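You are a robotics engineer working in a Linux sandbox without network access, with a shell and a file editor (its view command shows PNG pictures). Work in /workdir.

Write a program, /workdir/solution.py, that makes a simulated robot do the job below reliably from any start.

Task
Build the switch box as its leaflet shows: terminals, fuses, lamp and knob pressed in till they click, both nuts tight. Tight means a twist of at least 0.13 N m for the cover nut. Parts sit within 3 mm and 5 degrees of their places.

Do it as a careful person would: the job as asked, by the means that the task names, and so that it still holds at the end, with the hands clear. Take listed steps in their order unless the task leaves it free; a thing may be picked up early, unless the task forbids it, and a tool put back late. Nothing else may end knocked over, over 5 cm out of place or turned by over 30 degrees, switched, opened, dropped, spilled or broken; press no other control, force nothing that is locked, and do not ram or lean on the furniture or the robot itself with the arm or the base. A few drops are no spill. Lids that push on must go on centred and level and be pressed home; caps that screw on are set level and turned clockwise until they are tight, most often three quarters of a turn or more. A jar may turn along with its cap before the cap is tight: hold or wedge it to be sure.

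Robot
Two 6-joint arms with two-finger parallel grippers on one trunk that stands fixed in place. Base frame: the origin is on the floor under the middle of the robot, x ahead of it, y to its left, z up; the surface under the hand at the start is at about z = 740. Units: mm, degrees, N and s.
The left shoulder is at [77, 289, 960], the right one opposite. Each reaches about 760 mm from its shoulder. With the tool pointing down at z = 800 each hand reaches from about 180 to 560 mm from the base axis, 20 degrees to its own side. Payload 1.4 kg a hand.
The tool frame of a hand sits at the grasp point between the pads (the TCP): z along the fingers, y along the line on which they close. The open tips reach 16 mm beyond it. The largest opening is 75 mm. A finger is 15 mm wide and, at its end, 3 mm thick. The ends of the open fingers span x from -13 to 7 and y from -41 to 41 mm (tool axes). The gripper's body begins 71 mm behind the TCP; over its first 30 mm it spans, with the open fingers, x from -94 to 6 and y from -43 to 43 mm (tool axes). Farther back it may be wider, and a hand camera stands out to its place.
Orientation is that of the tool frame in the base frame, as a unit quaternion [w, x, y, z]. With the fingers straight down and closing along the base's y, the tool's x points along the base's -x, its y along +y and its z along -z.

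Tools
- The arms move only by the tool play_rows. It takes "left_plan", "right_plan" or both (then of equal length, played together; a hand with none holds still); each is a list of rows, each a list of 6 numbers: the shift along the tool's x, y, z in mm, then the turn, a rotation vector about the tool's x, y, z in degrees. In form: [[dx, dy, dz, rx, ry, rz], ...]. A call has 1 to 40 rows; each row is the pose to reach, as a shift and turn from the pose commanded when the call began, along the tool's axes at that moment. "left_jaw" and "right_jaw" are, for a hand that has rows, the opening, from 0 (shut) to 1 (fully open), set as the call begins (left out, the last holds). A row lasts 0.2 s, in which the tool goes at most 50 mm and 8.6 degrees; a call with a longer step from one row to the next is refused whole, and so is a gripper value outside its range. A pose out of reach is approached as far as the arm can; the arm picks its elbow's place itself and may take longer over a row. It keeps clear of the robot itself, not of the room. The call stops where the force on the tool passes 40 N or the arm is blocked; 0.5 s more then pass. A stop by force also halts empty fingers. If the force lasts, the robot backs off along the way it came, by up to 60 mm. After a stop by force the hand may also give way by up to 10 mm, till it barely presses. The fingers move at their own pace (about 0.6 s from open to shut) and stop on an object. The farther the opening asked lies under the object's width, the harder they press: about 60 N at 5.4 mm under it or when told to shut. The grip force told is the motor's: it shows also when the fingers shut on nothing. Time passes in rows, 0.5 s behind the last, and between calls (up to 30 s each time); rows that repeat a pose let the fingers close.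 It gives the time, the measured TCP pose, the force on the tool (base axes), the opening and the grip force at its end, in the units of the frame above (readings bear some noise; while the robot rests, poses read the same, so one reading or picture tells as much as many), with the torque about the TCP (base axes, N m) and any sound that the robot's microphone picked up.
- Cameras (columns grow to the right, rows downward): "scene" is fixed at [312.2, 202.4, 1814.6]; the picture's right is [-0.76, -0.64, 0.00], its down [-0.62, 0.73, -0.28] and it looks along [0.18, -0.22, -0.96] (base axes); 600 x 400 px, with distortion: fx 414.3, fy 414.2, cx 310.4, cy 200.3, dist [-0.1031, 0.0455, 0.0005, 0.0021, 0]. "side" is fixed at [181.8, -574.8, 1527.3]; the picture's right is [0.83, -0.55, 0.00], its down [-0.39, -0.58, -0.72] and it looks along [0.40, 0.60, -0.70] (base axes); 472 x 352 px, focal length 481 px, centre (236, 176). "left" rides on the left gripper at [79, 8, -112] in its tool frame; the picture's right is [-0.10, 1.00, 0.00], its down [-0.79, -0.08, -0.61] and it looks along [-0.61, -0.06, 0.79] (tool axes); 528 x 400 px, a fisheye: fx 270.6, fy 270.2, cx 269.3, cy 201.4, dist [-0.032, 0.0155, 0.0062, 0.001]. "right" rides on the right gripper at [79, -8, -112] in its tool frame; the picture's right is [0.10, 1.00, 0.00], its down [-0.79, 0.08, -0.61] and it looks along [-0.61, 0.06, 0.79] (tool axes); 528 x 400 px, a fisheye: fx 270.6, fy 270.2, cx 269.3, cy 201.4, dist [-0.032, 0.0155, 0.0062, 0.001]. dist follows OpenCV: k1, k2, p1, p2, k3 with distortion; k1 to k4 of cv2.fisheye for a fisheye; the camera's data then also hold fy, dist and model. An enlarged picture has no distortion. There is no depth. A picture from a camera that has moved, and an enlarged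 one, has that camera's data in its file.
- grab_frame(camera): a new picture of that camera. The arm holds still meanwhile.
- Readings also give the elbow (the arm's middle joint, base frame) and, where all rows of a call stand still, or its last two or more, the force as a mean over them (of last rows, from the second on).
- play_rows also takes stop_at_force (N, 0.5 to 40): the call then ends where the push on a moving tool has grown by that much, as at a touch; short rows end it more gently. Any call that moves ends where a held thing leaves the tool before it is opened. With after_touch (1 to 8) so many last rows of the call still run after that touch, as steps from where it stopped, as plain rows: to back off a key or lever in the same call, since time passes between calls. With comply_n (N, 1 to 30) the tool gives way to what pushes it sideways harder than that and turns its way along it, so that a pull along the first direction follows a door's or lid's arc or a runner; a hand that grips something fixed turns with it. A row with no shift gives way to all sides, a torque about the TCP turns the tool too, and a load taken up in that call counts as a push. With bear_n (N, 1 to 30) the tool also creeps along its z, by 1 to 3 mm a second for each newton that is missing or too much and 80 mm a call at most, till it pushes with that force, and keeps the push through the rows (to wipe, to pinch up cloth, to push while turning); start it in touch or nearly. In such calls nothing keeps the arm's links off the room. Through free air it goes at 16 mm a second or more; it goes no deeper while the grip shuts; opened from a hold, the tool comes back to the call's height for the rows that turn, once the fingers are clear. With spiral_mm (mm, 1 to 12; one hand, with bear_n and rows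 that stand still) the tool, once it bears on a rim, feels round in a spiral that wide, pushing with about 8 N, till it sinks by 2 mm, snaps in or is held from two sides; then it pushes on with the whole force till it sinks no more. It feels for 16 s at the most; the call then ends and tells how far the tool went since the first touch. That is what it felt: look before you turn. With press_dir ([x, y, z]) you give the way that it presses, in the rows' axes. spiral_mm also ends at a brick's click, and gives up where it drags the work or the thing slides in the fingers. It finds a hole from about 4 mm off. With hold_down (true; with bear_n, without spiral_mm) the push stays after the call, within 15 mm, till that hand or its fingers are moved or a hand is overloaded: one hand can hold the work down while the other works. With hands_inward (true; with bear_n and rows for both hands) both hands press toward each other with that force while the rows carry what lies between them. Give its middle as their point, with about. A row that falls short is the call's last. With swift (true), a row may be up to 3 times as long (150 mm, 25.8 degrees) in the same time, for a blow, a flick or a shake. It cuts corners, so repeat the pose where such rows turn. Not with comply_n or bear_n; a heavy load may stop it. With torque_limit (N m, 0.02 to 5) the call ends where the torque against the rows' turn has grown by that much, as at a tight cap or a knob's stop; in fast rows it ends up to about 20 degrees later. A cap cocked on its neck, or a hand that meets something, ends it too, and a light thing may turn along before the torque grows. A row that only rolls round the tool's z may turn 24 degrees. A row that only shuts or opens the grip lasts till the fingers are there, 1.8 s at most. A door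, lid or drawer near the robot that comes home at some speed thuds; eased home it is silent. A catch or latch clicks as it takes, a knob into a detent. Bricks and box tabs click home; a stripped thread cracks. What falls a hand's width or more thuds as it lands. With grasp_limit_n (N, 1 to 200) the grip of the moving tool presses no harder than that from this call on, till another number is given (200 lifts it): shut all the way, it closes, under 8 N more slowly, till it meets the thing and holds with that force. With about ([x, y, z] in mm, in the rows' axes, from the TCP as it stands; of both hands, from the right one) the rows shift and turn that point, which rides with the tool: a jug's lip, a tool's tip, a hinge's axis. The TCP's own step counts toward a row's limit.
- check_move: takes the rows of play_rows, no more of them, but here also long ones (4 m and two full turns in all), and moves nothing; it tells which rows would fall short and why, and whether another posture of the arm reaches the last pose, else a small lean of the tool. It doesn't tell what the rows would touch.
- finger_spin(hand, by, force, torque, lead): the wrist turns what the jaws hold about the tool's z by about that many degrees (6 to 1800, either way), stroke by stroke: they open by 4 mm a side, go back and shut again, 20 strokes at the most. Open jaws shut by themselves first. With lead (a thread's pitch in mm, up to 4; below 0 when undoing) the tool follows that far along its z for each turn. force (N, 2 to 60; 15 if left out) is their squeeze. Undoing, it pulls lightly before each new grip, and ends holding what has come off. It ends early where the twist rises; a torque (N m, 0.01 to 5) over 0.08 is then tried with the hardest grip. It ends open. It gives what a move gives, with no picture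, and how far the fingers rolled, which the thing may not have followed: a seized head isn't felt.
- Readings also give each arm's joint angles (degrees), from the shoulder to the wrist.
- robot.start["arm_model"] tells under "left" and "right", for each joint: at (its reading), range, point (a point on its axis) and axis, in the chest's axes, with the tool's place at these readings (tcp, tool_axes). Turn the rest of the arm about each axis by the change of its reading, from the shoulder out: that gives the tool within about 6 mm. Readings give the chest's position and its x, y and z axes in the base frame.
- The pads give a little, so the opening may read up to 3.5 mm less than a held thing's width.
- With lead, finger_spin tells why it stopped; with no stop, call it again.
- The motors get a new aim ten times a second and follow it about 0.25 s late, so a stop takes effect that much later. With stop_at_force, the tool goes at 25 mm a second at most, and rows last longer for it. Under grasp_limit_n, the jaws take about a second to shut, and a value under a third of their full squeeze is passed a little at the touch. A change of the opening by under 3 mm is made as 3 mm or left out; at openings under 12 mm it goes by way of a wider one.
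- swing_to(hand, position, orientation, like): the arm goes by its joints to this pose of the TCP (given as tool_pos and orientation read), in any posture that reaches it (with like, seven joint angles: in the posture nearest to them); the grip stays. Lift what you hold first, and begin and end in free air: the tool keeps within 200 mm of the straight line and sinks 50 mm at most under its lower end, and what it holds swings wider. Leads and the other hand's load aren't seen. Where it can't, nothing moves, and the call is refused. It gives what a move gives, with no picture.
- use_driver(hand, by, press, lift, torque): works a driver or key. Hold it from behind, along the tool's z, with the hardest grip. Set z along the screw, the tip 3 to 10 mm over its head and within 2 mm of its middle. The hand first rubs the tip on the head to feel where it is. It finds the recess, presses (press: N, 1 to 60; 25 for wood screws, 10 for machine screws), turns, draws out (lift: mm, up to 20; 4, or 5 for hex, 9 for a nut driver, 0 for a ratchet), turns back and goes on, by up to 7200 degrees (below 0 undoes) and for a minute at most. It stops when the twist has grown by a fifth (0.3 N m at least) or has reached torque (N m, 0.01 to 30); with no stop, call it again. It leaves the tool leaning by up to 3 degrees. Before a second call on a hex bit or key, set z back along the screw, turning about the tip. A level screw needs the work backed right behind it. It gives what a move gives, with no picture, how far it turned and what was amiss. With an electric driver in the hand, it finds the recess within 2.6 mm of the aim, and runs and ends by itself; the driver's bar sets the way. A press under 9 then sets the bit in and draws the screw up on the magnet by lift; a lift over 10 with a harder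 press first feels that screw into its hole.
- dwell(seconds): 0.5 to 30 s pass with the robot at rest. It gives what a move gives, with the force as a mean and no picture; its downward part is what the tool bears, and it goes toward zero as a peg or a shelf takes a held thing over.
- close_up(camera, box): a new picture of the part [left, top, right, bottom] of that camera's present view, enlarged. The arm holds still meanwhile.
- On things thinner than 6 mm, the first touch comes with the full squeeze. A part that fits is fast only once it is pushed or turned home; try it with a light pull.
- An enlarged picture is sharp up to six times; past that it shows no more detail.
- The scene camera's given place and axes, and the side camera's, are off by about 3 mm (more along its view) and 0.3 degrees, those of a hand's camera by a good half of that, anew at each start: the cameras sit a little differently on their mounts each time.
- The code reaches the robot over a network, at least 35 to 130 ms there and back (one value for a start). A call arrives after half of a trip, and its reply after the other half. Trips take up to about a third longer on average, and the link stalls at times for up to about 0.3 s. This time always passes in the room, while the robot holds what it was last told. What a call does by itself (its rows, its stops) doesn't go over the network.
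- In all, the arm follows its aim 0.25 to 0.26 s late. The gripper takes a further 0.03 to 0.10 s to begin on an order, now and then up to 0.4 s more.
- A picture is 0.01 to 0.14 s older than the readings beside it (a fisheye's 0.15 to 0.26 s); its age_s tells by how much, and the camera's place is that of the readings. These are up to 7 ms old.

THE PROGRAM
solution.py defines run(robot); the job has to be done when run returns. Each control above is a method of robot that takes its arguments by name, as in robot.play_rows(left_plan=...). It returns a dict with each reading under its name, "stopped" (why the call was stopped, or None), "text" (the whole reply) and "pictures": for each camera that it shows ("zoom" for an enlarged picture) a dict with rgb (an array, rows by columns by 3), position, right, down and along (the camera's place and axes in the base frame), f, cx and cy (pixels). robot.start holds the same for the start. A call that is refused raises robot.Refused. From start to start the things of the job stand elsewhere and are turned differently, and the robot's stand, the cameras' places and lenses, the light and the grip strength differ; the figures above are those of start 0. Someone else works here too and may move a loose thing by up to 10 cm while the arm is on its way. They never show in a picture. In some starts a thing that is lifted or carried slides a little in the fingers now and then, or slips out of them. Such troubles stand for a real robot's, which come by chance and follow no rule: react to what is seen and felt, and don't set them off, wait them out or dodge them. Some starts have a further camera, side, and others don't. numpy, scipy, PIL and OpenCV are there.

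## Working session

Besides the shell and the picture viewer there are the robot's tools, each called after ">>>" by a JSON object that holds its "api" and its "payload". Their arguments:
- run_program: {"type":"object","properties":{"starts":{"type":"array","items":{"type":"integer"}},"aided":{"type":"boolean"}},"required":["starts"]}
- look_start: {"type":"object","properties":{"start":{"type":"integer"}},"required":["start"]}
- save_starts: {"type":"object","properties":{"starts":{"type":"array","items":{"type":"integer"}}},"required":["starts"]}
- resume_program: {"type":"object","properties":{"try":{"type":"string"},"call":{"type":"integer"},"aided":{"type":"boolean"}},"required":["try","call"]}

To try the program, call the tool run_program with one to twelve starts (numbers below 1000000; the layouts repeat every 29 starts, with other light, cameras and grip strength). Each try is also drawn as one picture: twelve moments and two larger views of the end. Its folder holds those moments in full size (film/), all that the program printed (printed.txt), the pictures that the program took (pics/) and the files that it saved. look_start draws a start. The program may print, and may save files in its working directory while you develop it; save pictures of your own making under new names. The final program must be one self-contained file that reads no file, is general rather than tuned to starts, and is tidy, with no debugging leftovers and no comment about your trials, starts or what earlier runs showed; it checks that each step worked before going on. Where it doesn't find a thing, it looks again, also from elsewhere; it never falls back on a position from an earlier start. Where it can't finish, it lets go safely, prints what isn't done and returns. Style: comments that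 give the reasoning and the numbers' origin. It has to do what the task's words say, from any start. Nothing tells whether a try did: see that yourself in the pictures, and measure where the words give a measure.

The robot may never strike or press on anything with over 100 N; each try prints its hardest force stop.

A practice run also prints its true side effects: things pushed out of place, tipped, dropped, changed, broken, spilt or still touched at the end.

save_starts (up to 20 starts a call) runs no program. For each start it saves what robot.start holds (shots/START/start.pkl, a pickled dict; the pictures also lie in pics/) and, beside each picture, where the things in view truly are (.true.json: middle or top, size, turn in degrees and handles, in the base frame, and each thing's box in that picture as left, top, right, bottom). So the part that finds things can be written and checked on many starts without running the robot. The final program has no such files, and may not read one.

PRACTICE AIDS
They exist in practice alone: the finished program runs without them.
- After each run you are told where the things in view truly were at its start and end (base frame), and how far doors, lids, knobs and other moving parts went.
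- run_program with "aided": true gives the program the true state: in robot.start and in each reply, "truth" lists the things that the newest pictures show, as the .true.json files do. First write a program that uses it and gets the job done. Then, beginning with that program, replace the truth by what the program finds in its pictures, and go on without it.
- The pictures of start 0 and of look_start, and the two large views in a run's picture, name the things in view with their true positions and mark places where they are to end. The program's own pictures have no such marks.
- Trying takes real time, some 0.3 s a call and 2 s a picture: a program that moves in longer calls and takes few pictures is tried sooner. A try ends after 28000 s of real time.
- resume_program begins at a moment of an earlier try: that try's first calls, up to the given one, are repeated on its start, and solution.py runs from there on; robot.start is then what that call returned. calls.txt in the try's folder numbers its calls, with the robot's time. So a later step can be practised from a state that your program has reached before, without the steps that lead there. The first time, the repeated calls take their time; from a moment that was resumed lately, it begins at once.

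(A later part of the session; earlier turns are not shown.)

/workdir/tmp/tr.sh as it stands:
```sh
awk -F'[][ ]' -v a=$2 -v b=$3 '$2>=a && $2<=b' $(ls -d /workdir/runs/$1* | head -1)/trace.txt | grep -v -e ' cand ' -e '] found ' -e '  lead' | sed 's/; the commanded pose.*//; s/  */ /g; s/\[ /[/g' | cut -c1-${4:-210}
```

```bash
cd /workdir && bash tmp/tr.sh 045_start144 524 557 190 | grep -v -e trim -e settle | cut -c1-200; echo; bash tmp/tr.sh 045_start144 812 869 190 | grep -v -e trim  | cut -c1-200
```

```text
[524 1491s] learn left 3 290 0.91 1.42 [-1.06 0.35 -0.41 -0.01 0.09 0.24] #105
[524 1491s] box [-30.82 7.52 -0. 0. 0. -3.72] 
[525 1492s] refit cover nut 128 0.63 1.96 [496.99 102.05 804.53] [-0.1 -0.4 0.53] [0.09 -0.09 -0. ] [22.6 22.61 22.61 22.59 -16.42 18.69 18.68 18.69] #106
[525 1492s] INSPECT cover nut [-0.41 -0.04 0.53 -0.06 -0.11 -0. ] 0.63 
[525 1492s] truth 
[525 1492s] CKPT 525 cover nut t= 1035.80 
[525 1495s] PLAN cover nut 1.31 ['r w21 d1.5 CD15>CD15 (0.1,0.0)'] 
[526 1500s] play l 25 [50. -15.7 97.49 79.68 -0.2 -0.2 ] [0.33 -0.87 0.98 0.45 -0.36 -0.31] [1.9 1.5 2.3] 35.80 
[528 1505s] play r 29 [33.91 23.6 113.62 30.91 -9.39 -31.1 ] [0.34 1.12 0.36 -0.22 -0.51 -0.34] [-0.1 -1.4 2.4] 35.50 
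[529 1506s] refit cover nut 132 0.26 3.56 [358.97 -104.51 749.08] [4.45 4.03 1.58] [-0.22 0.22 -0.02] [-18.89 -13.44 -9.66 -13.12 -20.24 -11.74 -16.52 -18.22] #107
[529 1506s] TROUBLE cover nut the cover nut is not where it was 
[530 1510s] play r 28 [-49.8 -15.92 98.4 79.72 0.1 -0.1 ] [-0.55 -0.65 -1.09 0.61 0.6 0.52] [0.3 1.1 -1.4] 35.50 
[552 1520s] survey box 0.93 [0.8 0.61 0. -0. -0. 0. ] 
[552 1521s] SURVEY missing ['cover nut'] #108
[554 1527s] play r 30 [37.72 38.27 70.27 81.69 -4.8 24.2 ] [0.33 1.07 -0.89 0.2 -0.46 0.44] [-4.6 -4.3 -1.6] 74.50 
[555 1528s] SURVEY missing [] #109
[555 1530s] PLAN cover nut 1.84 ['r w21 d1.5 CD39>CD30 (0.6,0.1)'] 
[556 1537s] play r 27 [43.66 12.81 134.5 7.6 -31.01 -64.4 ] [0.37 -1.04 0.4 -0.45 -0.68 -0.29] [2.2 1.5 -1. ] 35.50 
[557 1538s] refit cover nut 167 0.19 1.37 [357.6 -105.08 749.86] [4.08 -1.84 0.28] [-174.67 -9. -37.41] [-13.79 -13.75 -17.24 -13.89 -23.1 -16.72 -16.33 -13.6 ] #110
[557 1538s] TROUBLE cover nut the cover nut is not where it was 

[812 1881s] survey box 0.93 [-0. -0. 0. -0. -0. -0.] 
[812 1882s] SURVEY missing ['cover nut'] #135
[814 1889s] play r 27 [28.26 37.21 71.65 81.54 3.58 -25.89] [0.38 0.99 -0.82 -0.29 0.56 -0.31] [-5.2 -3.3 -1.1] 74.90 
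[815 1891s] SURVEY missing [] #136
[815 1892s] PLAN cover nut 1.75 ['l w21 d1.5 CD51>CD55 (0.0,0.5)'] 
[816 1897s] play r 27 [-49.7 -15.67 98.03 80.2 -0.3 -0.2 ] [-0.68 -0.64 0.67 -0.54 -0.25 0.61] [2.8 -0.8 3. ] 74.90 
[818 1902s] play l 32 [-36.79 31.11 108.89 2.69 -34.79 -53.2 ] [-7.67 4.72 1.71 -6.37 -2.94 -4.6 ] [0.3 -0.6 2.7] 35.80 
[819 1903s] play l 8 [-44.2 34.82 109.91 -2.7 -37. -57.3 ] [-0.25 1.02 0.7 -0.98 -0.74 -0.51] [1.5 0.5 1.9] 35.80 
[820 1904s] refit cover nut 154 0.68 28.88 [354.01 -106.11 759.38] [0.02 -1.11 4.73] [-1.88 17.26 -0.29] [-14.95 26.78 -12.16 -13.59 -17.96 -14.35 -15.49 -15.79] #137
[820 1905s] PLAN cover nut 1.75 ['l w21 d1.5 CD55>CD55 (0.0,0.5)'] 
[821 1908s] play l 11 [-46.14 32.62 117.68 -20.31 -25.11 -19.3 ] [-0.31 -1.56 0.85 -0.7 0.4 0.47] [2.1 -2.1 -1.4] 35.80 
[822 1909s] refit cover nut 156 0.72 0.31 [353.52 -105.2 759.77] [-0.49 0.91 0.39] [0.22 0.2 0.02] [37.4 37.4 37.41 37.39 -12.01 7.02 -12.16 -6.57] #138
[823 1910s] play l 10 [-46.2 39.66 118.81 -28.1 -25.01 -19.2 ] [-0.26 1.1 0.51 -0.47 0.3 0.48] [-1.2 0.5 2.9] 35.80 
[823 1910s] settle 0 [-0.08 -0.32 0.03 -0.04 0.06 -0.01] 
[824 1912s] play l 7 [-46.22 42.17 118.43 -30.09 -25.11 -19.1 ] [-0.23 1.09 -0.6 -0.79 -0.5 0.38] [-1.8 2.6 2.2] 35.80 
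[824 1912s] settle 0 [-0.15 0.08 0.22 -0.05 -0.03 -0.01] 
[824 1912s] at grasp [-0.17 0.03 0.45 -0.13 -0.08 -0.02] 
[825 1913s] play l 1 [-46.22 42.17 118.42 -30.09 -25.12 -19.1 ] [-0.23 1.09 -0.59 -0.79 -0.49 0.38] [-1.4 3.6 0.5] 20.70 
[825 1913s] shut 20.70 59.70 
[826 1916s] play l 11 [-46.18 32.53 117.71 -19.8 -25.19 -19.1 ] [-0.27 -1.6 -0.86 0.5 -0.42 0.39] [0.3 0.7 -2.6] 20.70 
[827 1920s] play l 16 [-43.71 35.62 98.93 -3.58 19.3 14. ] [0.4 0.84 -0.69 0.36 0.45 0.5 ] [-3.1 2.6 1. ] 20.70 
[828 1921s] grip cover nut 20.70 104 0.90 0.38 [-0.33 0.06 0.98 0.02 0.74 -0.05] #139
[829 1923s] learn left 1 180 0.94 1.39 [-0.56 -0. -0.39 0.04 -0.03 -0.03] #140
[829 1923s] box [-30.09 8.07 -0. 0. 0. -3.74] 
[830 1925s] play l 10 [-43.54 40. 102.51 -12.29 19.29 13.8 ] [0.3 1. 0.69 -0.97 0.97 -0.38] [0.4 -0.7 1.9] 20.70 
[831 1926s] learn left 1 222 0.80 0.89 [-0.04 -0.17 -0.04 0.05 -0.08 -0.01] #141
[831 1926s] box [-30.14 8.01 -0. 0. 0. -3.75] 
[832 1928s] grip cover nut 20.70 104 0.88 0.03 [0.05 0.05 0.01 -0.08 -0.02 0.09] #142
[832 1928s] settle 0 [1.38 0.56 0.59 -0.19 -0.41 0.1 ] 
[833 1930s] play l 3 [-43.6 39.96 102.5 -12.3 19.3 13.9 ] [0.08 -0.19 -0.09 -0.82 0.79 -0.14] [-1.6 0.6 -1. ] 20.70 
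[833 1930s] settle 1 [1.31 0.6 0.48 -0.14 -0.39 0.09] 
[834 1931s] play l 3 [-43.68 39.93 102.51 -12.3 19.6 13.9 ] [0.1 -0.2 -0.11 -0.8 0.5 -0.04] [0.6 0.7 0. ] 20.70 
[834 1931s] settle 2 [0.56 -0.91 0.36 -0.23 -0.28 0.01] 
[835 1934s] play l 5 [-43.71 40.34 102.5 -12.3 19.59 13.9 ] [0.06 1.82 -0.09 -0.08 0.02 -0.04] [-2.3 1.2 2.5] 20.70 
[835 1934s] landed [0. -0. -0.] [0.34 -0.52 -13.46 -0.19 -0.25 0.02] [-2.3 1.2 2.5] [-43.71 40.34 102.5 -12.3 19.59 13.9 ] 
[836 1937s] play l 4 [-43.75 40.4 102.49 -12.31 19.58 13.8 ] [0.02 2.14 0.69 0.87 -0.29 0.08] [-1.2 0.8 4.2] 20.70 
[836 1937s] press 2 [0.37 -0.62 -13. -0.27 -0.27 0.06] [-1.2 0.8 4.2] [] 
[837 1939s] play l 2 [-43.64 40.29 102.53 -12.38 19.59 13.9 ] [-0.1 -0.12 -0.15 -0.01 -0. -0.14] [-0.2 0.2 -0.1] 20.70 
[838 1942s] play l 5 [-43.76 40.08 102.6 -12.5 19.62 13.9 ] [0.03 -1.78 0.67 -0.92 -0.02 -0.13] [2.9 -3.4 -1.1] 20.70 
[838 1942s] backed off 14.84 [2.9 -3.4 -1.1] [] 
[839 1943s] learn left 4 222 0.76 0.17 [0.61 -0.23 0.03 0.01 0.01 -0.14] #143
[839 1943s] box [-29.55 7.74 -0. 0. 0. -3.89] 
[840 1944s] grip cover nut 20.70 102 0.87 0.01 [0.03 0.05 -0.11 -0. -0.01 -0.02] #144
[840 1944s] settle 0 [3.47 -2.28 1.06 -0.29 -0.33 -0.05] 
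[841 1946s] play l 3 [-43.66 40.1 102.61 -13.19 19.58 13.6 ] [-0.08 -0.25 -0.11 -0.85 0.04 -0.65] [0.1 0. -0.9] 20.70 
[841 1946s] settle 1 [1.5 -0.44 0.44 -0.02 0.1 -0.01] 
[842 1947s] play l 3 [-43.64 40.1 102.61 -13.2 19.59 13.4 ] [0. -0.24 -0.1 -0.94 0.01 -0.7 ] [-0.2 -0.7 -0.1] 20.70 
[842 1947s] settle 2 [1.4 -0.71 0.43 -0.15 0.15 0.03] 
[843 1949s] play l 3 [-43.69 40.09 102.6 -13.3 19.6 13.2 ] [0.07 -0.23 -0.1 -0.84 -0. -0.51] [0.7 0.4 -1.8] 20.70 
[843 1949s] settle 3 [0.95 -0.74 0.3 -0.23 0.26 0.07] 
[844 1951s] play l 5 [-43.61 40.91 102.53 -13.28 19.5 13.3 ] [-0.06 1.43 -0.03 -0.1 0.12 -0.14] [-1.4 0. 1.4] 20.70 
[844 1951s] landed [1.44 -0.41 -0. ] [-0.36 -0.06 -10.83 -0.32 0.15 0.21] [-1.4 0. 1.4] [-43.61 40.91 102.53 -13.28 19.5 13.3 ] 
[845 1954s] play l 5 [-43.53 41.64 102.4 -13.7 19.28 13.5 ] [0.41 1.18 -0.85 -0.77 -0.42 0.57] [-4.3 3.3 2. ] 20.70 
[845 1954s] slid [1.06 -0.1 -5.94 -0.31 -0.06 0.22] [-4.3 3.3 2. ] 
[846 1957s] play l 4 [-43.57 41.79 102.42 -13.59 19.31 13.4 ] [0.15 3.84 1.31 3.19 -0.95 0.35] [-3.5 2.9 9.4] 20.70 
[846 1957s] press 5 [1.63 -0.85 -4.13 -0.55 -0.23 0.24] [-3.5 2.9 9.4] [] 
[847 1960s] play l 3 [-43.59 41.62 102.44 -13.78 19.4 13.5 ] [0.04 -0.07 -0.12 0.11 -0.08 -0.14] [-2.8 2. 2.5] 20.70 
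[848 1961s] play l 1 [-43.59 41.61 102.44 -13.78 19.41 13.6 ] [0.04 -0.06 -0.12 0.1 -0.08 -0.24] [-0.4 0.8 0.2] 35.80 
[849 1963s] play l 11 [-43.62 34.74 99.55 -4.22 19.3 13.5 ] [0.06 -1.62 -0.98 0.75 0.03 -0.15] [-0.6 -0.2 -1.5] 35.80 
[849 1964s] PLAN turning r w21 d1.5 CD60>CD60 (0.2,0.5) 
[850 1969s] play l 31 [49.88 -15.82 97.97 79.89 0.08 0.2 ] [0.5 -0.76 -0.75 0.56 -0.54 -0.66] [1.2 -0.8 -2.8] 35.80 
[852 1973s] play r 32 [18.56 29.56 110.69 -6. 42.2 34.8 ] [0.29 1.19 0.22 -0.23 0.76 0.45] [-0.1 -0.9 1.8] 74.90 
[853 1974s] learn right 3 330 0.91 1.68 [-0.87 1.02 -0.71 0.06 0.01 0.02] #145
[853 1974s] box [-30.26 8.67 -0. 0. 0. -3.86] 
[854 1975s] refit cover nut 154 0.71 7.68 [487.42 -48.35 809.94] [0.46 -0.32 5.94] [0.4 0.01 -0. ] [-20.39 34.8 34.8 34.81 29.67 29.67 29.68 29.55] #146
[854 1975s] INSPECT cover nut [-0.17 -0.53 5.94 0.13 -0.37 -0. ] 0.71 
[854 1975s] truth 
[855 1978s] play r 17 [15.69 49.02 69.6 55.39 58.59 83.8 ] [-0.29 1.04 -0.56 0.06 0.82 0.28] [-6.1 -0.6 -0.1] 29.90 
[856 1979s] learn right 1 361 0.89 3.38 [0.44 -0.37 -0.79 -0.01 -0.12 -0.04] #147
[856 1979s] box [-30.21 8.61 -0. 0. 0. -3.88] 
[857 1980s] play r 10 [15.39 52.08 73.39 48.2 58.6 83.7 ] [-0.32 1.3 0.83 -0.77 0.72 -0.5 ] [0.2 0.6 2.1] 29.90 
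[857 1980s] settle 0 [-0.21 0.37 -0.53 0.06 0.11 -0. ] 
[858 1982s] play r 8 [15.39 53.4 74.78 45.59 58.6 83.5 ] [-0.32 1.31 0.37 -0.45 0.72 -0.31] [-0.7 0.6 1.1] 29.90 
[859 1993s] play r 20 [47.14 57.56 66.5 56.17 -60.37 -88.21] [0.11 2.24 0.85 -0.52 2.71 0.34] [-2.6 -4.7 5.9] 21.20 
[859 1993s] stroke 1 5.44 [1.25 -0.67 4.39 -0.6 -0.67 0.52] [0.06 -0.06 0.02] [-2.6 -4.7 5.9] 21.20 15.40 
[860 2002s] play r 16 [15.06 53.83 74.98 49.27 56.78 83.91] [0.33 0.96 -1.38 -3.24 2.4 0. ] [-7.9 -1.9 1.2] 30.00 
[860 2002s] back [13. 11.73 9.73 2.97 -3.48 0.39] [5. 4.69 3.89] 
[860 2002s] settle 0 [4.69 5.38 4.87 0.99 -1.16 0.05] 
[861 2005s] play r 3 [15.19 53.77 74.73 49.34 56.51 83.89] [0.89 -0.01 -2.44 -2.03 1.89 0.85] [-5.5 -2.6 -1.2] 30.00 
[861 2005s] settle 1 [4.3 5.42 4.31 1.01 -1.08 0.05] 
[862 2007s] play r 3 [14.96 53.8 74.82 47.81 57.69 84.6 ] [0.2 -0.11 -0.18 -2.29 2.68 0.35] [-3.9 -1.9 -0.6] 30.00 
[862 2007s] settle 2 [2.04 3.98 3.35 0.52 -0.52 0.01] 
[863 2010s] play r 3 [14.71 53.81 74.79 47.79 58.5 84.6 ] [0.22 -0.08 -0.06 -2.57 2.32 -0.03] [-2.8 -2.7 0.1] 30.20 
[863 2010s] settle 3 [2.08 4.02 2.38 0.25 -0.57 0.03] 
[864 2018s] play r 20 [46.57 58.25 69.8 59.87 -58.1 -87.31] [0.67 1.41 -2.42 -4.29 0.43 -0.45] [-5.8 -8.1 0.4] 0.00 
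[864 2018s] stroke 2 5.04 [27.37 25.04 25.77 3.85 -8.13 0.93] [0.01 0.01 -0.01] [-5.8 -8.1 0.4] 0.00 0.10 
[865 2024s] play r 16 [16.03 54.48 71.47 47.98 58.81 83.5 ] [-0.25 1.13 -0.32 -1.01 0.33 -0.42] [-4.3 0.5 1. ] 30.00 
[865 2024s] back [-2.28 -5.83 -4.93 0.07 -0.35 -0.56] [4.09 2.36 1.92] 
[865 2024s] TROUBLE cover nut the fingers miss the nut 
[866 2024s] play r 2 [16.03 54.41 71.48 47.68 58.8 83.6 ] [-0.01 -0.01 -0.1 0.23 0.04 -0.13] [-1. 0.2 -0.1] 30.00 
[867 2026s] play r 11 [16.1 50.51 66.32 57.41 58.8 83.6 ] [-0.08 -1.76 -0.59 0.03 0.04 -0.12] [-0.8 -0.2 -2. ] 30.00 
[868 2030s] play r 30 [-48.59 -14.38 97.25 79.62 0.81 1.7 ] [-1.79 -1.99 1.41 0.7 -1.34 -2.11] [1.4 -0.3 2.7] 30.00 
[869 2031s] play r 5 [-49.99 -15.91 98.12 79.73 -0.19 -0. ] [-0.39 -0.46 0.54 0.59 -0.34 -0.41] [2.5 -1. 1.7] 30.00 
```

```bash
cd /workdir; ls; wc -l lib/*.py
```

```text
build.py
exp
good
lib
lib_ctx10
lib_ctx11
lib_ctx12
lib_ctx13
lib_ctx14
lib_ctx4
lib_ctx5
lib_ctx7
lib_ctx9
pics
runs
shots
snap
solution.py
src
start0
tmp
trace.txt
   280 lib/arm.py
    46 lib/devtools.py
   210 lib/finding.py
   182 lib/geometry.py
   555 lib/hands.py
   219 lib/job.py
   217 lib/models.py
   136 lib/shapes.py
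   408 lib/things.py
    55 lib/tracing.py
   215 lib/vision.py
  2523 total
```

```bash
cd /workdir; cat lib/job.py
```

```text
from hands import *

# ----------------------------------------------------------------------------------------------------
# The job
# ----------------------------------------------------------------------------------------------------


def leaflet():
    """The parts with their seats, in the leaflet's order. The heights follow from the shapes."""
    steps = [(Part(name + ' terminal', TERMINAL, tone), Seat((RAIL_X, y, 18.6), 'click', 8.2, 3, Y))
             for name, tone, y in zip(('green', 'blue', 'grey'), ('green', 'blue', 'pale'), SLOTS)]
    steps += [(Part('fuse carrier', FUSE, 'pale'), Seat((RAIL_X, y, 22.4), 'click', 9.3, 8.6)) for y in HOLDERS]
    # A hand's camera takes the grommet in its fingers for 0.3 mm nearer than it is.
    steps += [(Part('cable grommet', GROMMET, 'dark'), Seat((NOTCH_X - 0.3, y, 29.3), 'push', 21.3, 0, X, (0.45, 2.5, 1.2, 1.5), 7))
              for y in (NOTCH_Y, -NOTCH_Y)]
    steps += [(Part('cover panel', COVER, 'pale'), Seat((0, 0, COVER_TOP), 'push', 16, 0, within=(0.6, 2.5, 0.8, 0.35), gap=4.5))]
    steps += [(Part('cover nut', NUT, 'brass'), Seat((0, y, 52.0), 'thread', 13.5, 6.1, within=(0.6, 3, 1.2, 3), gap=4.5))
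              for y in STUDS]
    steps += [(Part('fluted knob', KNOB, 'dark'), Seat((*SHAFT, 53.7), 'click', 9.3, 3, within=(0.6, 2.5, 1.2, 3))),
              (Part('pilot lamp', LAMP, 'red'), Seat((*LAMP_HOLE, 44.8), 'click', 15.8, 3, within=(0.6, 2.5, 1.2, 3)))]
    return steps


def patch(x0, x1, y0, y1):
    """A grid of points on the board's level."""
    return np.array(list(itertools.product(np.linspace(x0, x1, 30), np.linspace(y0, y1, 50), [BOARD_TOP])))


class Job:
    def __init__(self, robot):
        self.robot, self.steps = robot, leaflet()
        self.bench = Bench([part for part, _ in self.steps])
        self.hands = {arm: Hand(arm, self.bench) for arm in (Arm(robot, side) for side in SIDE)}
        self.troubles = Mishap, Blocked, robot.Refused
        self.correction = np.eye(4)         # of the scene camera's place

    # Finding

    def overview(self):
        """An enlarged scene picture of the board and a margin round it."""
        (x, y), (dx, dy) = self.bench.board[:2, 3], BOARD_HALF + 75
        view = scene_view(self.robot, patch(x - dx, x + dx - 30, y - dy, y + dy), 5.5, 2.0)
        view.T = self.correction @ view.T
        return view

    def glances(self):
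        """Views of the room in the arms' reach: from the scene camera, then from the hands."""
        for _ in range(2):
            yield scene_view(self.robot, patch(330, 720, -300, 330), 2.5, 1.0)
        for arm in self.hands:
            arm.swing(ik(arm.hand, pointing((400, 60 * SIDE[arm.hand], BOARD_TOP + 250), lean=10)))
            view = arm.look(patch(400, 640, -230, 270))
            arm.swing(self.hands[arm].parked)
            yield view

    def find_board(self):
        """Finds the box and the board round it. The board's height corrects the scene camera's."""
        bench = self.bench
        for glance in self.glances():
            fit = locate(glance, BOX, shift((520, 20, BOARD_TOP)), 160)
            if fit.found > 0.45:
                bench.board = bench.box = fit.T
                view = self.overview()
                board = locate(view, GROUND, fit.T, 20, 8).T
                self.correction = shift(Z * (BOARD_TOP - board[2, 3]))
                bench.board, bench.box, view.T = self.correction @ board, self.correction @ board, self.correction @ view.T
                return view
        raise Mishap('the box is not to be seen')

    def missing(self):
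        return [part for part in self.bench.parts if part.T is None]

    def find_missing(self, view, spot, ghosts=()):
        """Looks for the missing parts in a view; for the cover, round a spot, on its rest or on the board."""
        bench = self.bench
        if bench.cover.T is None:
            fit = max((locate(view, COVER.shape, frame(bench.board[:3, :3], (*spot[:2], BOARD_TOP + z + COVER_TOP - RIM)), 120)
                       for z in (NEST_TOP, 0)), key=lambda fit: fit.found)
            bench.cover.T = fit.T if fit.found > 0.45 else None
        Finder(view, bench, [part for part in self.missing() if part is not bench.cover]).find(ghosts)
        trace('SURVEY missing', [p.name for p in self.missing()], view=view, items=[(p.kind.shape, p.T) for p in bench.parts if p.T is not None] + [(BOX, bench.box)])

    def survey(self, view=None):
        """Finds the box and all loose parts anew with the scene camera. Both arms have to be parked."""
        bench, view = self.bench, view or self.overview()
        shape, T = bench.landmark()
        fit = locate(view, shape, T, 120)
        trace('survey box', fit.found, untwist(inv(T) @ fit.T))
        if fit.found < 0.45:
            raise Mishap('the box is not to be seen')
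        bench.move_box(T, fit.T)
        for part in bench.parts:
            part.T = part.T if part.seated else None
        self.find_missing(view, apply(bench.board, (*COVER_REST, 0)), bench.ghosts)

    def seek(self, last_seen=()):
        """Looks for what is still missing with the hands' cameras: where parts were last seen, then all over the board."""
        bench = self.bench
        grid = [(x, y, 0) for y in (-290, -100, 100, 290) for x in (-110, 70)]
        for spot in [*filter(bench.vacant, last_seen), *apply(bench.board, grid)]:
            if self.missing():
                self.find_missing(self.use(list(self.hands)[int(spot[1] < 0)]).look_over(spot, 125), spot)

    # Working

    def use(self, arm):
        """The hand of an arm, once the other one is out of its way."""
        for other, hand in self.hands.items():
            if other is not arm:
                hand.park()
        return self.hands[arm]

    def plan(self, name, seat, failed):
        """The moves that bring a loose part of this name to a seat, the nearest one if it can be taken.

        Where none can be taken with room to spare, one is shoved into the open first."""
        bench, arms, plans = self.bench, list(self.hands), []
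        parts = [part for part in bench.parts if part.name == name and not part.seated and part.T is not None]
        for part in sorted(parts, key=lambda part: norm((bench.box @ seat.T - part.T)[:3, 3])):
            plans.append(Planner(bench, arms, part).plan(seat, failed))
            trace('PLAN', name, plans[-1][0], [__import__('devtools').describe(move, bench.box) for move in plans[-1][1]])
            if plans[-1][0] < LAST_RESORT and part.misses < 2:
                return plans[-1][1]
        for part in parts:
            shove = part.kind is not COVER and part.shoves < 3 and best_shove(bench, arms, part)
            if shove:
                trace('PLAN shove', name, shove[0].hand, shove[1][:3, 3], shove[2][:3, 3], shove[1][:3, 2], shove[1][:3, 1])
                self.use(shove[0]).shove(part, *shove[1:])
                raise Mishap('the %s had to be shoved into the open' % name)
        if not any(moves for _, moves in plans):
            raise Mishap('no %s is %s' % (name, 'in reach' if parts else 'to be seen'))
        return min(plans, key=lambda plan: plan[0])[1]

    def recover(self):
        """Clears the hands away and finds everything anew."""
        for hand in self.hands.values():
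            hand.withdraw()
        last_seen = [part.T[:3, 3] for part in self.bench.parts if part.T is not None]
        self.survey()
        self.seek(last_seen)

    def install(self, name, seat):
        """Brings a part to a seat, makes it fast and sees that it is home. Goes on from wherever a mishap leaves it."""
        move, failed, troubled = None, [], False
        self.bench.ghosts.clear()
        for _ in range(12):
            try:
                if troubled:
                    self.recover()
                    troubled = False
                if not (move and move.part.seated):
                    for move in self.plan(name, seat, failed):
                        hand = self.use(move.arm)
                        if not hand.pick(move.part, move):
                            break
                        if not move.last:
                            hand.lay(move)
                    if not hand.part:
                        continue
                    hand.insert(seat, move)
                if seat.fastening == 'thread':
                    # The grasp that has brought a nut may be a poor one for turning it.
                    move = [move, *Planner(self.bench, list(self.hands), move.part).plan(seat, failed)[1]][-1]
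                    trace('PLAN turning', __import__('devtools').describe(move, self.bench.box))
                return self.finish(seat, move)
            except self.troubles as trouble:
                print('%s: %s' % (name, trouble))
                trace('TROUBLE', name, trouble)
                troubled = True
                failed += [(move.arm, move.index)] if move else []
        return False

    def finish(self, seat, move):
        """Works on a seated part till it is fast and a picture shows it home. Returns whether the job can go on."""
        part, heights = move.part, []
        for repeat in range(9):
            heights.append(self.use(move.arm).inspect(part, seat, move, repeat))
            # A click may have gone unheard: short of it a part stands 1 mm or more too high, which several pictures tell.
            silent = seat.fastening == 'click' and len(heights) > 2 and np.median(heights) < 0.7
            part.done = part.fast and heights[-1] < 2 or silent
            if part.done:
                break
            if seat.fastening == 'thread':
                part.fast = False
                self.use(move.arm).screw(part, seat, move, heights[-1])
            elif push := best_push(self.bench, list(self.hands), part):
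                self.use(push[0]).push(part, seat, push[1], heights[-1])
        return part.done or part.fast

    def prepare(self):
        for arm, hand in self.hands.items():
            arm.swing(hand.parked)
        self.survey(self.find_board())
        for hand in self.hands.values():
            if not self.use(hand.arm).calibrate():
                raise Mishap('the %s hand does not find the box' % hand.arm.hand)
        self.seek()

    def do(self):
        self.prepare()
        for part, seat in self.steps:
            checkpoint(self, part.name)
            if not self.install(part.name, seat):
                return


def run(robot):
    job = Job(robot)
    try:
        job.do()
    except job.troubles as trouble:
        print(trouble)
    for hand in job.hands.values():
        try:
            hand.withdraw()
        except job.troubles as trouble:
            print(trouble)
    undone = [part.name for part in job.bench.parts if not part.done]
    print('Not done: ' + ', '.join(undone) if undone else 'The switch box is built.')
```

```bash
cd /workdir; sed -n 1,290p lib/hands.py
```

```text
from finding import *

# ----------------------------------------------------------------------------------------------------
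# What the hands do
# ----------------------------------------------------------------------------------------------------

PARKED = np.array([50, -15, 98, 80, 0, 0.0])     # the left arm's joints beside the board, out of the cameras' way
PADS = (TIP - 5) * Z                            # about where the pads hold a part
LIGHT_GRIP, HARDEST_GRIP = 15, 200              # limits in N; the fingers slip on a nut at about 0.006 N m for each N
STEADY_PUSH, CLICK_FORCES = 8, (14, 20, 25, 30, 35)     # N; with friction, the last reads close to the robot's stop at 40
PITCH, NUT_ROOM = 1.0, 9.0                      # an M6 thread; how much the fingers open to go back
TIGHTENING = 0.2                                # N m: half as much again as the task asks


class Mishap(Exception):
    """A step did not go as meant; the bench has to be looked at anew."""


class Hand:
    """An arm at the bench, and the part that it holds."""

    def __init__(self, arm, bench):
        self.arm, self.bench, self.parked = arm, bench, PARKED * [SIDE[arm.hand], 1, 1, 1, 1, 1]
        # The part, its pose in the tool's frame, its width, and the tool's pose when it took the part.
        self.part, self.grip, self.width, self.taken_at = None, None, 0, None

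    # Going about

    def clearance(self, T, opening):
        gaps = self.bench.gripper_clearance(T, [opening], self.part)
        if self.part:
            gaps += self.bench.clearance(apply(T @ self.grip, self.part.kind.shape.skin), self.part)
        return min(gaps)

    def travel(self, q, opening=None):
        """Goes to the joints q through free air, the shoulder raising the arm on the way as far as is needed."""
        arm = self.arm
        if not arm.aim_known:
            arm.swing(arm.q)
        wide = max(arm.opening, opening or 0)
        enough = min(20, *(self.clearance(arm.tool(end), wide) - 1 for end in (arm.q, q)))
        for bump in (0, 3, 6, 10, 15, 22, 30):
            n = int(max((np.abs(q - arm.q) / [3.5, 3.5, 3.5, 5, 5, 6]).max(), bump / 1.5)) + 2
            share = (1 - np.cos(np.pi * np.arange(1, n + 1) / n)) / 2
            path = arm.q + np.outer(share, q - arm.q) - np.outer(np.sin(np.pi * share) ** 0.6 * bump, np.eye(6)[1])
            path[-1] = q
            if all(self.clearance(arm.tool(step), wide) > enough for step in path):
                break
        arm.follow(path, opening)

    def hover(self, T, opening=None):
        self.travel(self.arm.joints(self.arm.lifted(T, LIFT)), opening)

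    def park(self):
        if np.abs(self.arm.q - self.parked).max() > 8:
            self.travel(self.parked)
        self.arm.aim_known = False      # when the robot stops the other arm, it resets this one's aim too

    # Looking

    def look(self, points, but=None, margin=0):
        """A picture of these points in which the hand's load and all things but one count as screens."""
        view = self.arm.look(points, margin)
        view.screens += [(part.kind.shape, part.T, 1.0) for part in self.bench.parts
                         if part is not but and part is not self.part and part.T is not None
                         and view.inside(view.project(part.T[:3, 3]), -150 - 10 * part.kind.radius)]
        if self.part and self.part is not but:
            view.screens.append((self.part.kind.shape, self.arm.tool() @ self.grip, 2.5))
        return view

    def sight(self, spot):
        """Learns where the tool and the box truly are from what shows of the box round a spot."""
        arm = self.arm
        shape, T = self.bench.landmark()
        eye, points = arm.camera()[:3, 3], apply(T, shape.points)
        # A cover in the hand hides all but the box's near wall, so that has to show from end to end.
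        for cone, doubt in ((48, 0), (60, 3)) if self.part is self.bench.cover else ((30, 0), (42, 3)):
            view = self.look(np.vstack([points[angle(points - eye, spot - eye) < cone], spot]), margin=50)
            view.screens = [screen for screen in view.screens if screen[0] is not shape]
            view.screens += [] if shape is BOX else [(BOX, self.bench.box, 0.5)]
            seen = arm.learn(view, shape, T, play=self.bench.doubt + doubt)
            if seen is not None:
                self.bench.move_box(T, seen)
                trace('box', untwist(inv(self.bench.board) @ self.bench.box))
                return
        raise Mishap('the %s hand does not find the box' % arm.hand)

    def viewpoints(self, spot, distances):
        """The joints at which the camera sees a spot past the open fingers, from one of these distances."""
        arm, poses = self.arm, []
        for yaw, lean, far in itertools.product(range(-120, 121, 20), range(-10, 51, 10), distances):
            T = pointing((0, 0, 0), yaw, lean)
            T = shift(spot - apply(T @ arm.mount, unit((0, -0.3, 1)) * far)) @ T
            if joint_room(ik(arm.hand, T)) > 7 and trunk_room(T) > 0 and T[2, 3] > BOARD_TOP + 115 and T[0, 3] < spot[0] + 40:
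                poses.append(T)
        return np.reshape([arm.joints(T) for T in poses], (-1, 6))

    def calibrate(self):
        """Learns the arm's errors from its own fingers and from views of the box in very different postures."""
        arm, joints = self.arm, self.viewpoints(apply(self.bench.box, 30 * Z), (230, 280))
        apart, found = 1000 - np.abs(joints[:, 3:] - [40, 0, 0]).sum(axis=1), 0
        for _ in range(9):
            q = joints[apart.argmax()]
            apart = np.minimum(apart, norm((joints - q) * [2, 2, 1, 1, 1.5, 0.5]))
            self.travel(q, FULL_OPENING)
            if not found:
                view = arm.look(apply(arm.tool(), [(0, y, z) for y in (-55, 55) for z in (-15, 20)]))
                view.screens = []
                arm.learn(view, gripper_shape(arm.opening), np.eye(4), on_hand=True)
            view = self.look(apply(self.bench.box, BOX.corners), margin=0 if found else 150)
            found += arm.learn(view, BOX, self.bench.box) is not None
            if found == 5:
                return True
        return found > 1

    def slant(self, spot, q):
        """How many degrees off straight above the camera sees a spot from, at the joints q."""
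        return angle(self.arm.camera(q)[:3, 3] - spot, Z)

    def vantages(self, spot, distances, slants):
        """For each slant, the joints from which the camera sees a spot most nearly so."""
        joints = self.viewpoints(spot, distances)
        return [min(joints, default=self.arm.q, key=lambda q: abs(self.slant(spot, q) - slant) + 0.1 * abs(q[5]))
                for slant in slants]

    def look_over(self, spot, radius):
        """A picture of all that is round a spot."""
        self.travel(*self.vantages(spot, (300, 340), [0]), FULL_OPENING)
        return self.look(spot + np.array([rot(Z * a) @ X * radius for a in range(0, 360, 45)]))

    def refit(self, part, starts, deviations):
        """The fit to a new picture of a part that should lie near one of these poses, the first by preference."""
        shape, fits = part.kind.shape, []
        view = self.look(apply(starts[0], shape.corners), part, 30)
        view.screens += [(BOX, self.bench.box, 0.5), (FIXTURES, self.bench.board, 0.3)]
        scale = view.f / norm((view.T - starts[0])[:3, 3])
        for T in starts:
            spread = level_spread(T, *deviations)
            tries = [T] + search(view, shape, T, 2.5 * max(deviations[:2]) * scale, (-8, 0, 8), 3)
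            fits += [Fit([view], shape, start, spread, prior=T) for start in tries]
            for fit in fits[-len(tries):]:
                fit.worth = fit.evidence(view, 1.6 * scale) * (1 if T is starts[0] else 0.85) - 0.15 * fit.strain
        fit = max(fits, key=lambda fit: fit.worth)
        trace('refit', part.name, fit.count, fit.found, fit.strain, fit.T[:3, 3], (fit.T - starts[0])[:3, 3], rvec(fit.T @ inv(starts[0])), np.array([f.worth for f in fits]), view=view, items=[(shape, fit.T)])
        return fit

    def holding(self):
        """Whether the fingers stand as they should on the part. The pads give by about 1 mm."""
        return abs(self.arm.opening + 1 - self.width) < 3

    def check_grip(self):
        """Measures how the part sits in the fingers. The pads square it; it can shift only in their plane."""
        arm, shape = self.arm, self.part.kind.shape
        if not self.holding():
            raise Mishap('the %s is not in the fingers' % self.part.name)
        view = self.look(apply(arm.tool() @ self.grip, shape.corners), self.part, 40)
        view.screens.append((BOX, self.bench.box, 0.5))
        scale = view.f / norm((view.T - arm.tool() @ self.grip)[:3, 3])

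        def best(swings, doubt, reach):
            spread = spread_in(inv(self.grip) @ shift(PADS), (3, 0.5, 3, 1, doubt, 1))
            priors = [arm.tool() @ turn(Y * swing, PADS) @ self.grip for swing in swings]
            fits = [Fit([view], shape, start, spread, prior=T) for T in priors for start in [T] + search(view, shape, T, reach, count=2)]
            return max(((fit.evidence(view, 1.6 * scale) - 0.15 * fit.strain, fit) for fit in fits), key=lambda pair: pair[0])
        # An outline tells a swing badly from a shift, and the part has seldom swung.
        (worth, fit), (slid_worth, slid) = best((0,), 1.5, 30), best(range(-30, 31, 10), 6, 90)
        # Among many poses a wrong one may fit passably, so a big slide has to fit much better.
        fit = slid if slid_worth > 1.15 * abs(worth) + 3 and slid.found > 0.5 else fit
        trace('grip', self.part.name, arm.opening, fit.count, fit.found, fit.strain, untwist(shift(-PADS) @ inv(arm.tool()) @ fit.T @ inv(self.grip) @ shift(PADS)), view=view, items=[(shape, fit.T)])
        if fit.count < 30:      # the box's wall hides the part
            return
        if fit.found < 0.35:
            raise Mishap('the %s does not sit in the fingers as it should' % self.part.name)
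        self.grip = inv(arm.tool()) @ fit.T

    # Taking and leaving

    def reachable(self, T, opening, part, leeway):
        """Whether the tool can be at T to hold the part. Its clearance has a margin, which `leeway` takes back."""
        ground, fixed, _ = self.bench.gripper_clearance(T, [opening], part)
        return self.arm.room(T) > 0 and min(ground, fixed) > -leeway

    def approach(self, part, tool, opening):
        """Hovers over a tool pose and looks at the part again. Returns that pose put right, or None if it is far off."""
        kind, lies = part.kind, part.T
        self.hover(tool, opening)
        # From above, a small part looks much the same when it is turned over, end for end.
        flipped = [] if kind is COVER else [lies @ turn(180 * X)]
        fit = self.refit(part, [lies] + flipped, (4, 1.5, 0.7 if angle(kind.up(lies), Z) < 1 else 4, 6))
        if fit.found < 0.42:
            self.bench.ghosts.append((kind, lies[:3, 3]))
            raise Mishap('the %s is not where it was' % part.name)
        part.T = kind.nearest_twin(fit.T, lies)
        change = untwist(inv(lies) @ part.T)
        return part.T @ inv(lies) @ tool if norm(change[:3]) < 9 and norm(change[3:]) < 12 else None

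    def shove(self, part, start, end):
        """Pushes a part along with the fingertips."""
        T = self.approach(part, start, SHOVE_OPENING)
        if T is not None:
            aside = shift((T - start)[:3, 3] * [1, 1, 0])
            part.misses, part.shoves = 0, part.shoves + 1
            self.arm.go(aside @ start, 30)
            self.arm.go(aside @ end, 30)
            trace('shoved', self.arm.miss(aside @ end), self.arm.force)
            self.rise()

    def pick(self, part, move):
        """Takes a part. Returns False, with its pose put right, if it does not lie as the move needs it."""
        arm, kind = self.arm, part.kind
        opening = min(move.width + move.room, FULL_OPENING)
        T = self.approach(part, move.start @ move.grasp, opening)
        if T is None:
            return False
        part.misses += 1
        above = arm.lifted(T, apply(part.T, kind.shape.corners)[:, 2].max() - apply(T, TIP * Z)[2] + 7)
        arm.go(above)
        arm.settle(above, TIP * Z, (min(1.5, move.room / 6), 4, 2, 2), 3)
        arm.go(T, 25)
        arm.settle(T, TIP * Z, (2, 2, 2.5, 2.5), 2)
        miss = arm.miss(T, TIP * Z)
        trace('at grasp', miss)
        if norm(miss[:3]) > 6:
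            raise Mishap('the fingers meet something at the %s' % part.name)
        # The pads centre and square the part; what the tool misses in their plane stays.
        off = untwist(shift(-PADS) @ inv(arm.tool()) @ T @ shift(PADS)) * [1, 0, 1, 0, 1, 0]
        self.grip, self.width = shift(PADS) @ twist(off) @ shift(-PADS) @ inv(move.grasp), move.width
        arm.jaws(0, grasp_limit_n=HARDEST_GRIP)
        trace('shut', arm.opening, arm.squeeze)
        if not self.holding():
            arm.jaws(opening)
            raise Mishap('the fingers miss the %s' % part.name)
        self.part, self.taken_at, part.T, part.misses = part, T, None, 0
        arm.load = kind.weight, self.grip[:3, 3]
        self.rise()
        return True

    def rise(self):
        self.arm.go(self.arm.lifted(self.arm.tool(), LIFT), 50)

    def relax(self):
        self.arm.ramp(self.arm.slack_aim(), int(np.abs(self.arm.aim - self.arm.q).max() / 5) + 1)

    def release(self):
        """Takes the strain off the arm, opens the fingers as far as there is room and draws them straight up."""
        arm, part = self.arm, self.part
        arm.load = 0, None
        self.relax()
        roomy = (room for room in RELEASE_ROOM if min(self.bench.gripper_clearance(arm.tool(), [self.width + room], part)) > 1)
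        arm.jaws(self.width + next(roomy, RELEASE_ROOM[-1]), grasp_limit_n=HARDEST_GRIP)
        self.part = None
        self.rise()

    def placing(self, end, tilts):
        """The tool's pose for putting the part, as it is held now, at `end`, with the first tilt that leaves room."""
        corners = self.part.kind.shape.corners
        for leeway, tilt in itertools.product((1, 3.5), tilts):
            T = end @ inv(self.grip) @ turn(Y * tilt, self.grip[:3, 3])
            T = shift(Z * (apply(end, corners)[:, 2].min() - apply(T @ self.grip, corners)[:, 2].min())) @ T
            if self.reachable(T, self.width, self.part, leeway):
                return T
        raise Mishap('the %s has slid too far in the fingers' % self.part.name)

    def carry(self, end, tilts=(0,)):
        """Carries the part to above the pose `end` and checks how it is held. Returns the tool's pose at `end`."""
        T = self.placing(end, tilts)
        for _ in range(2):
            self.hover(T)
            self.check_grip()
            before, T = T, self.placing(end, tilts)
            if norm(rvec(inv(before) @ T)) < 8:
                break
        return T

    def lay(self, move):
        """Lays the part down to take it anew. On the board it may land a little tilted, and then falls flat."""
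        arm, part = self.arm, self.part
        T = self.carry(move.end, (0,) if move.nested else (0, 4, -4, 8, -8, 12, -12))
        foot = apply(inv(T), move.end[:3, 3] - Z * 10)
        if move.nested:
            arm.learn(self.look(apply(move.end, 2 * part.kind.shape.corners)), FIXTURES, self.bench.board, play=0.7)
        above = arm.raised(T, foot, 5) if not move.nested else shift(Z * 14) @ T
        arm.go(above)
        arm.settle(above, foot, (1.2, 3, 2, 2) if move.nested else (5, 3, 2, 5), 3)
        if move.nested:
            arm.go(shift(-Z * 2) @ T, 20)
        else:
            arm.play(arm.lowering(2.5 - arm.miss(T, foot)[2], foot))
        miss = arm.miss(T, foot)
        trace('laid', miss, arm.force)
```

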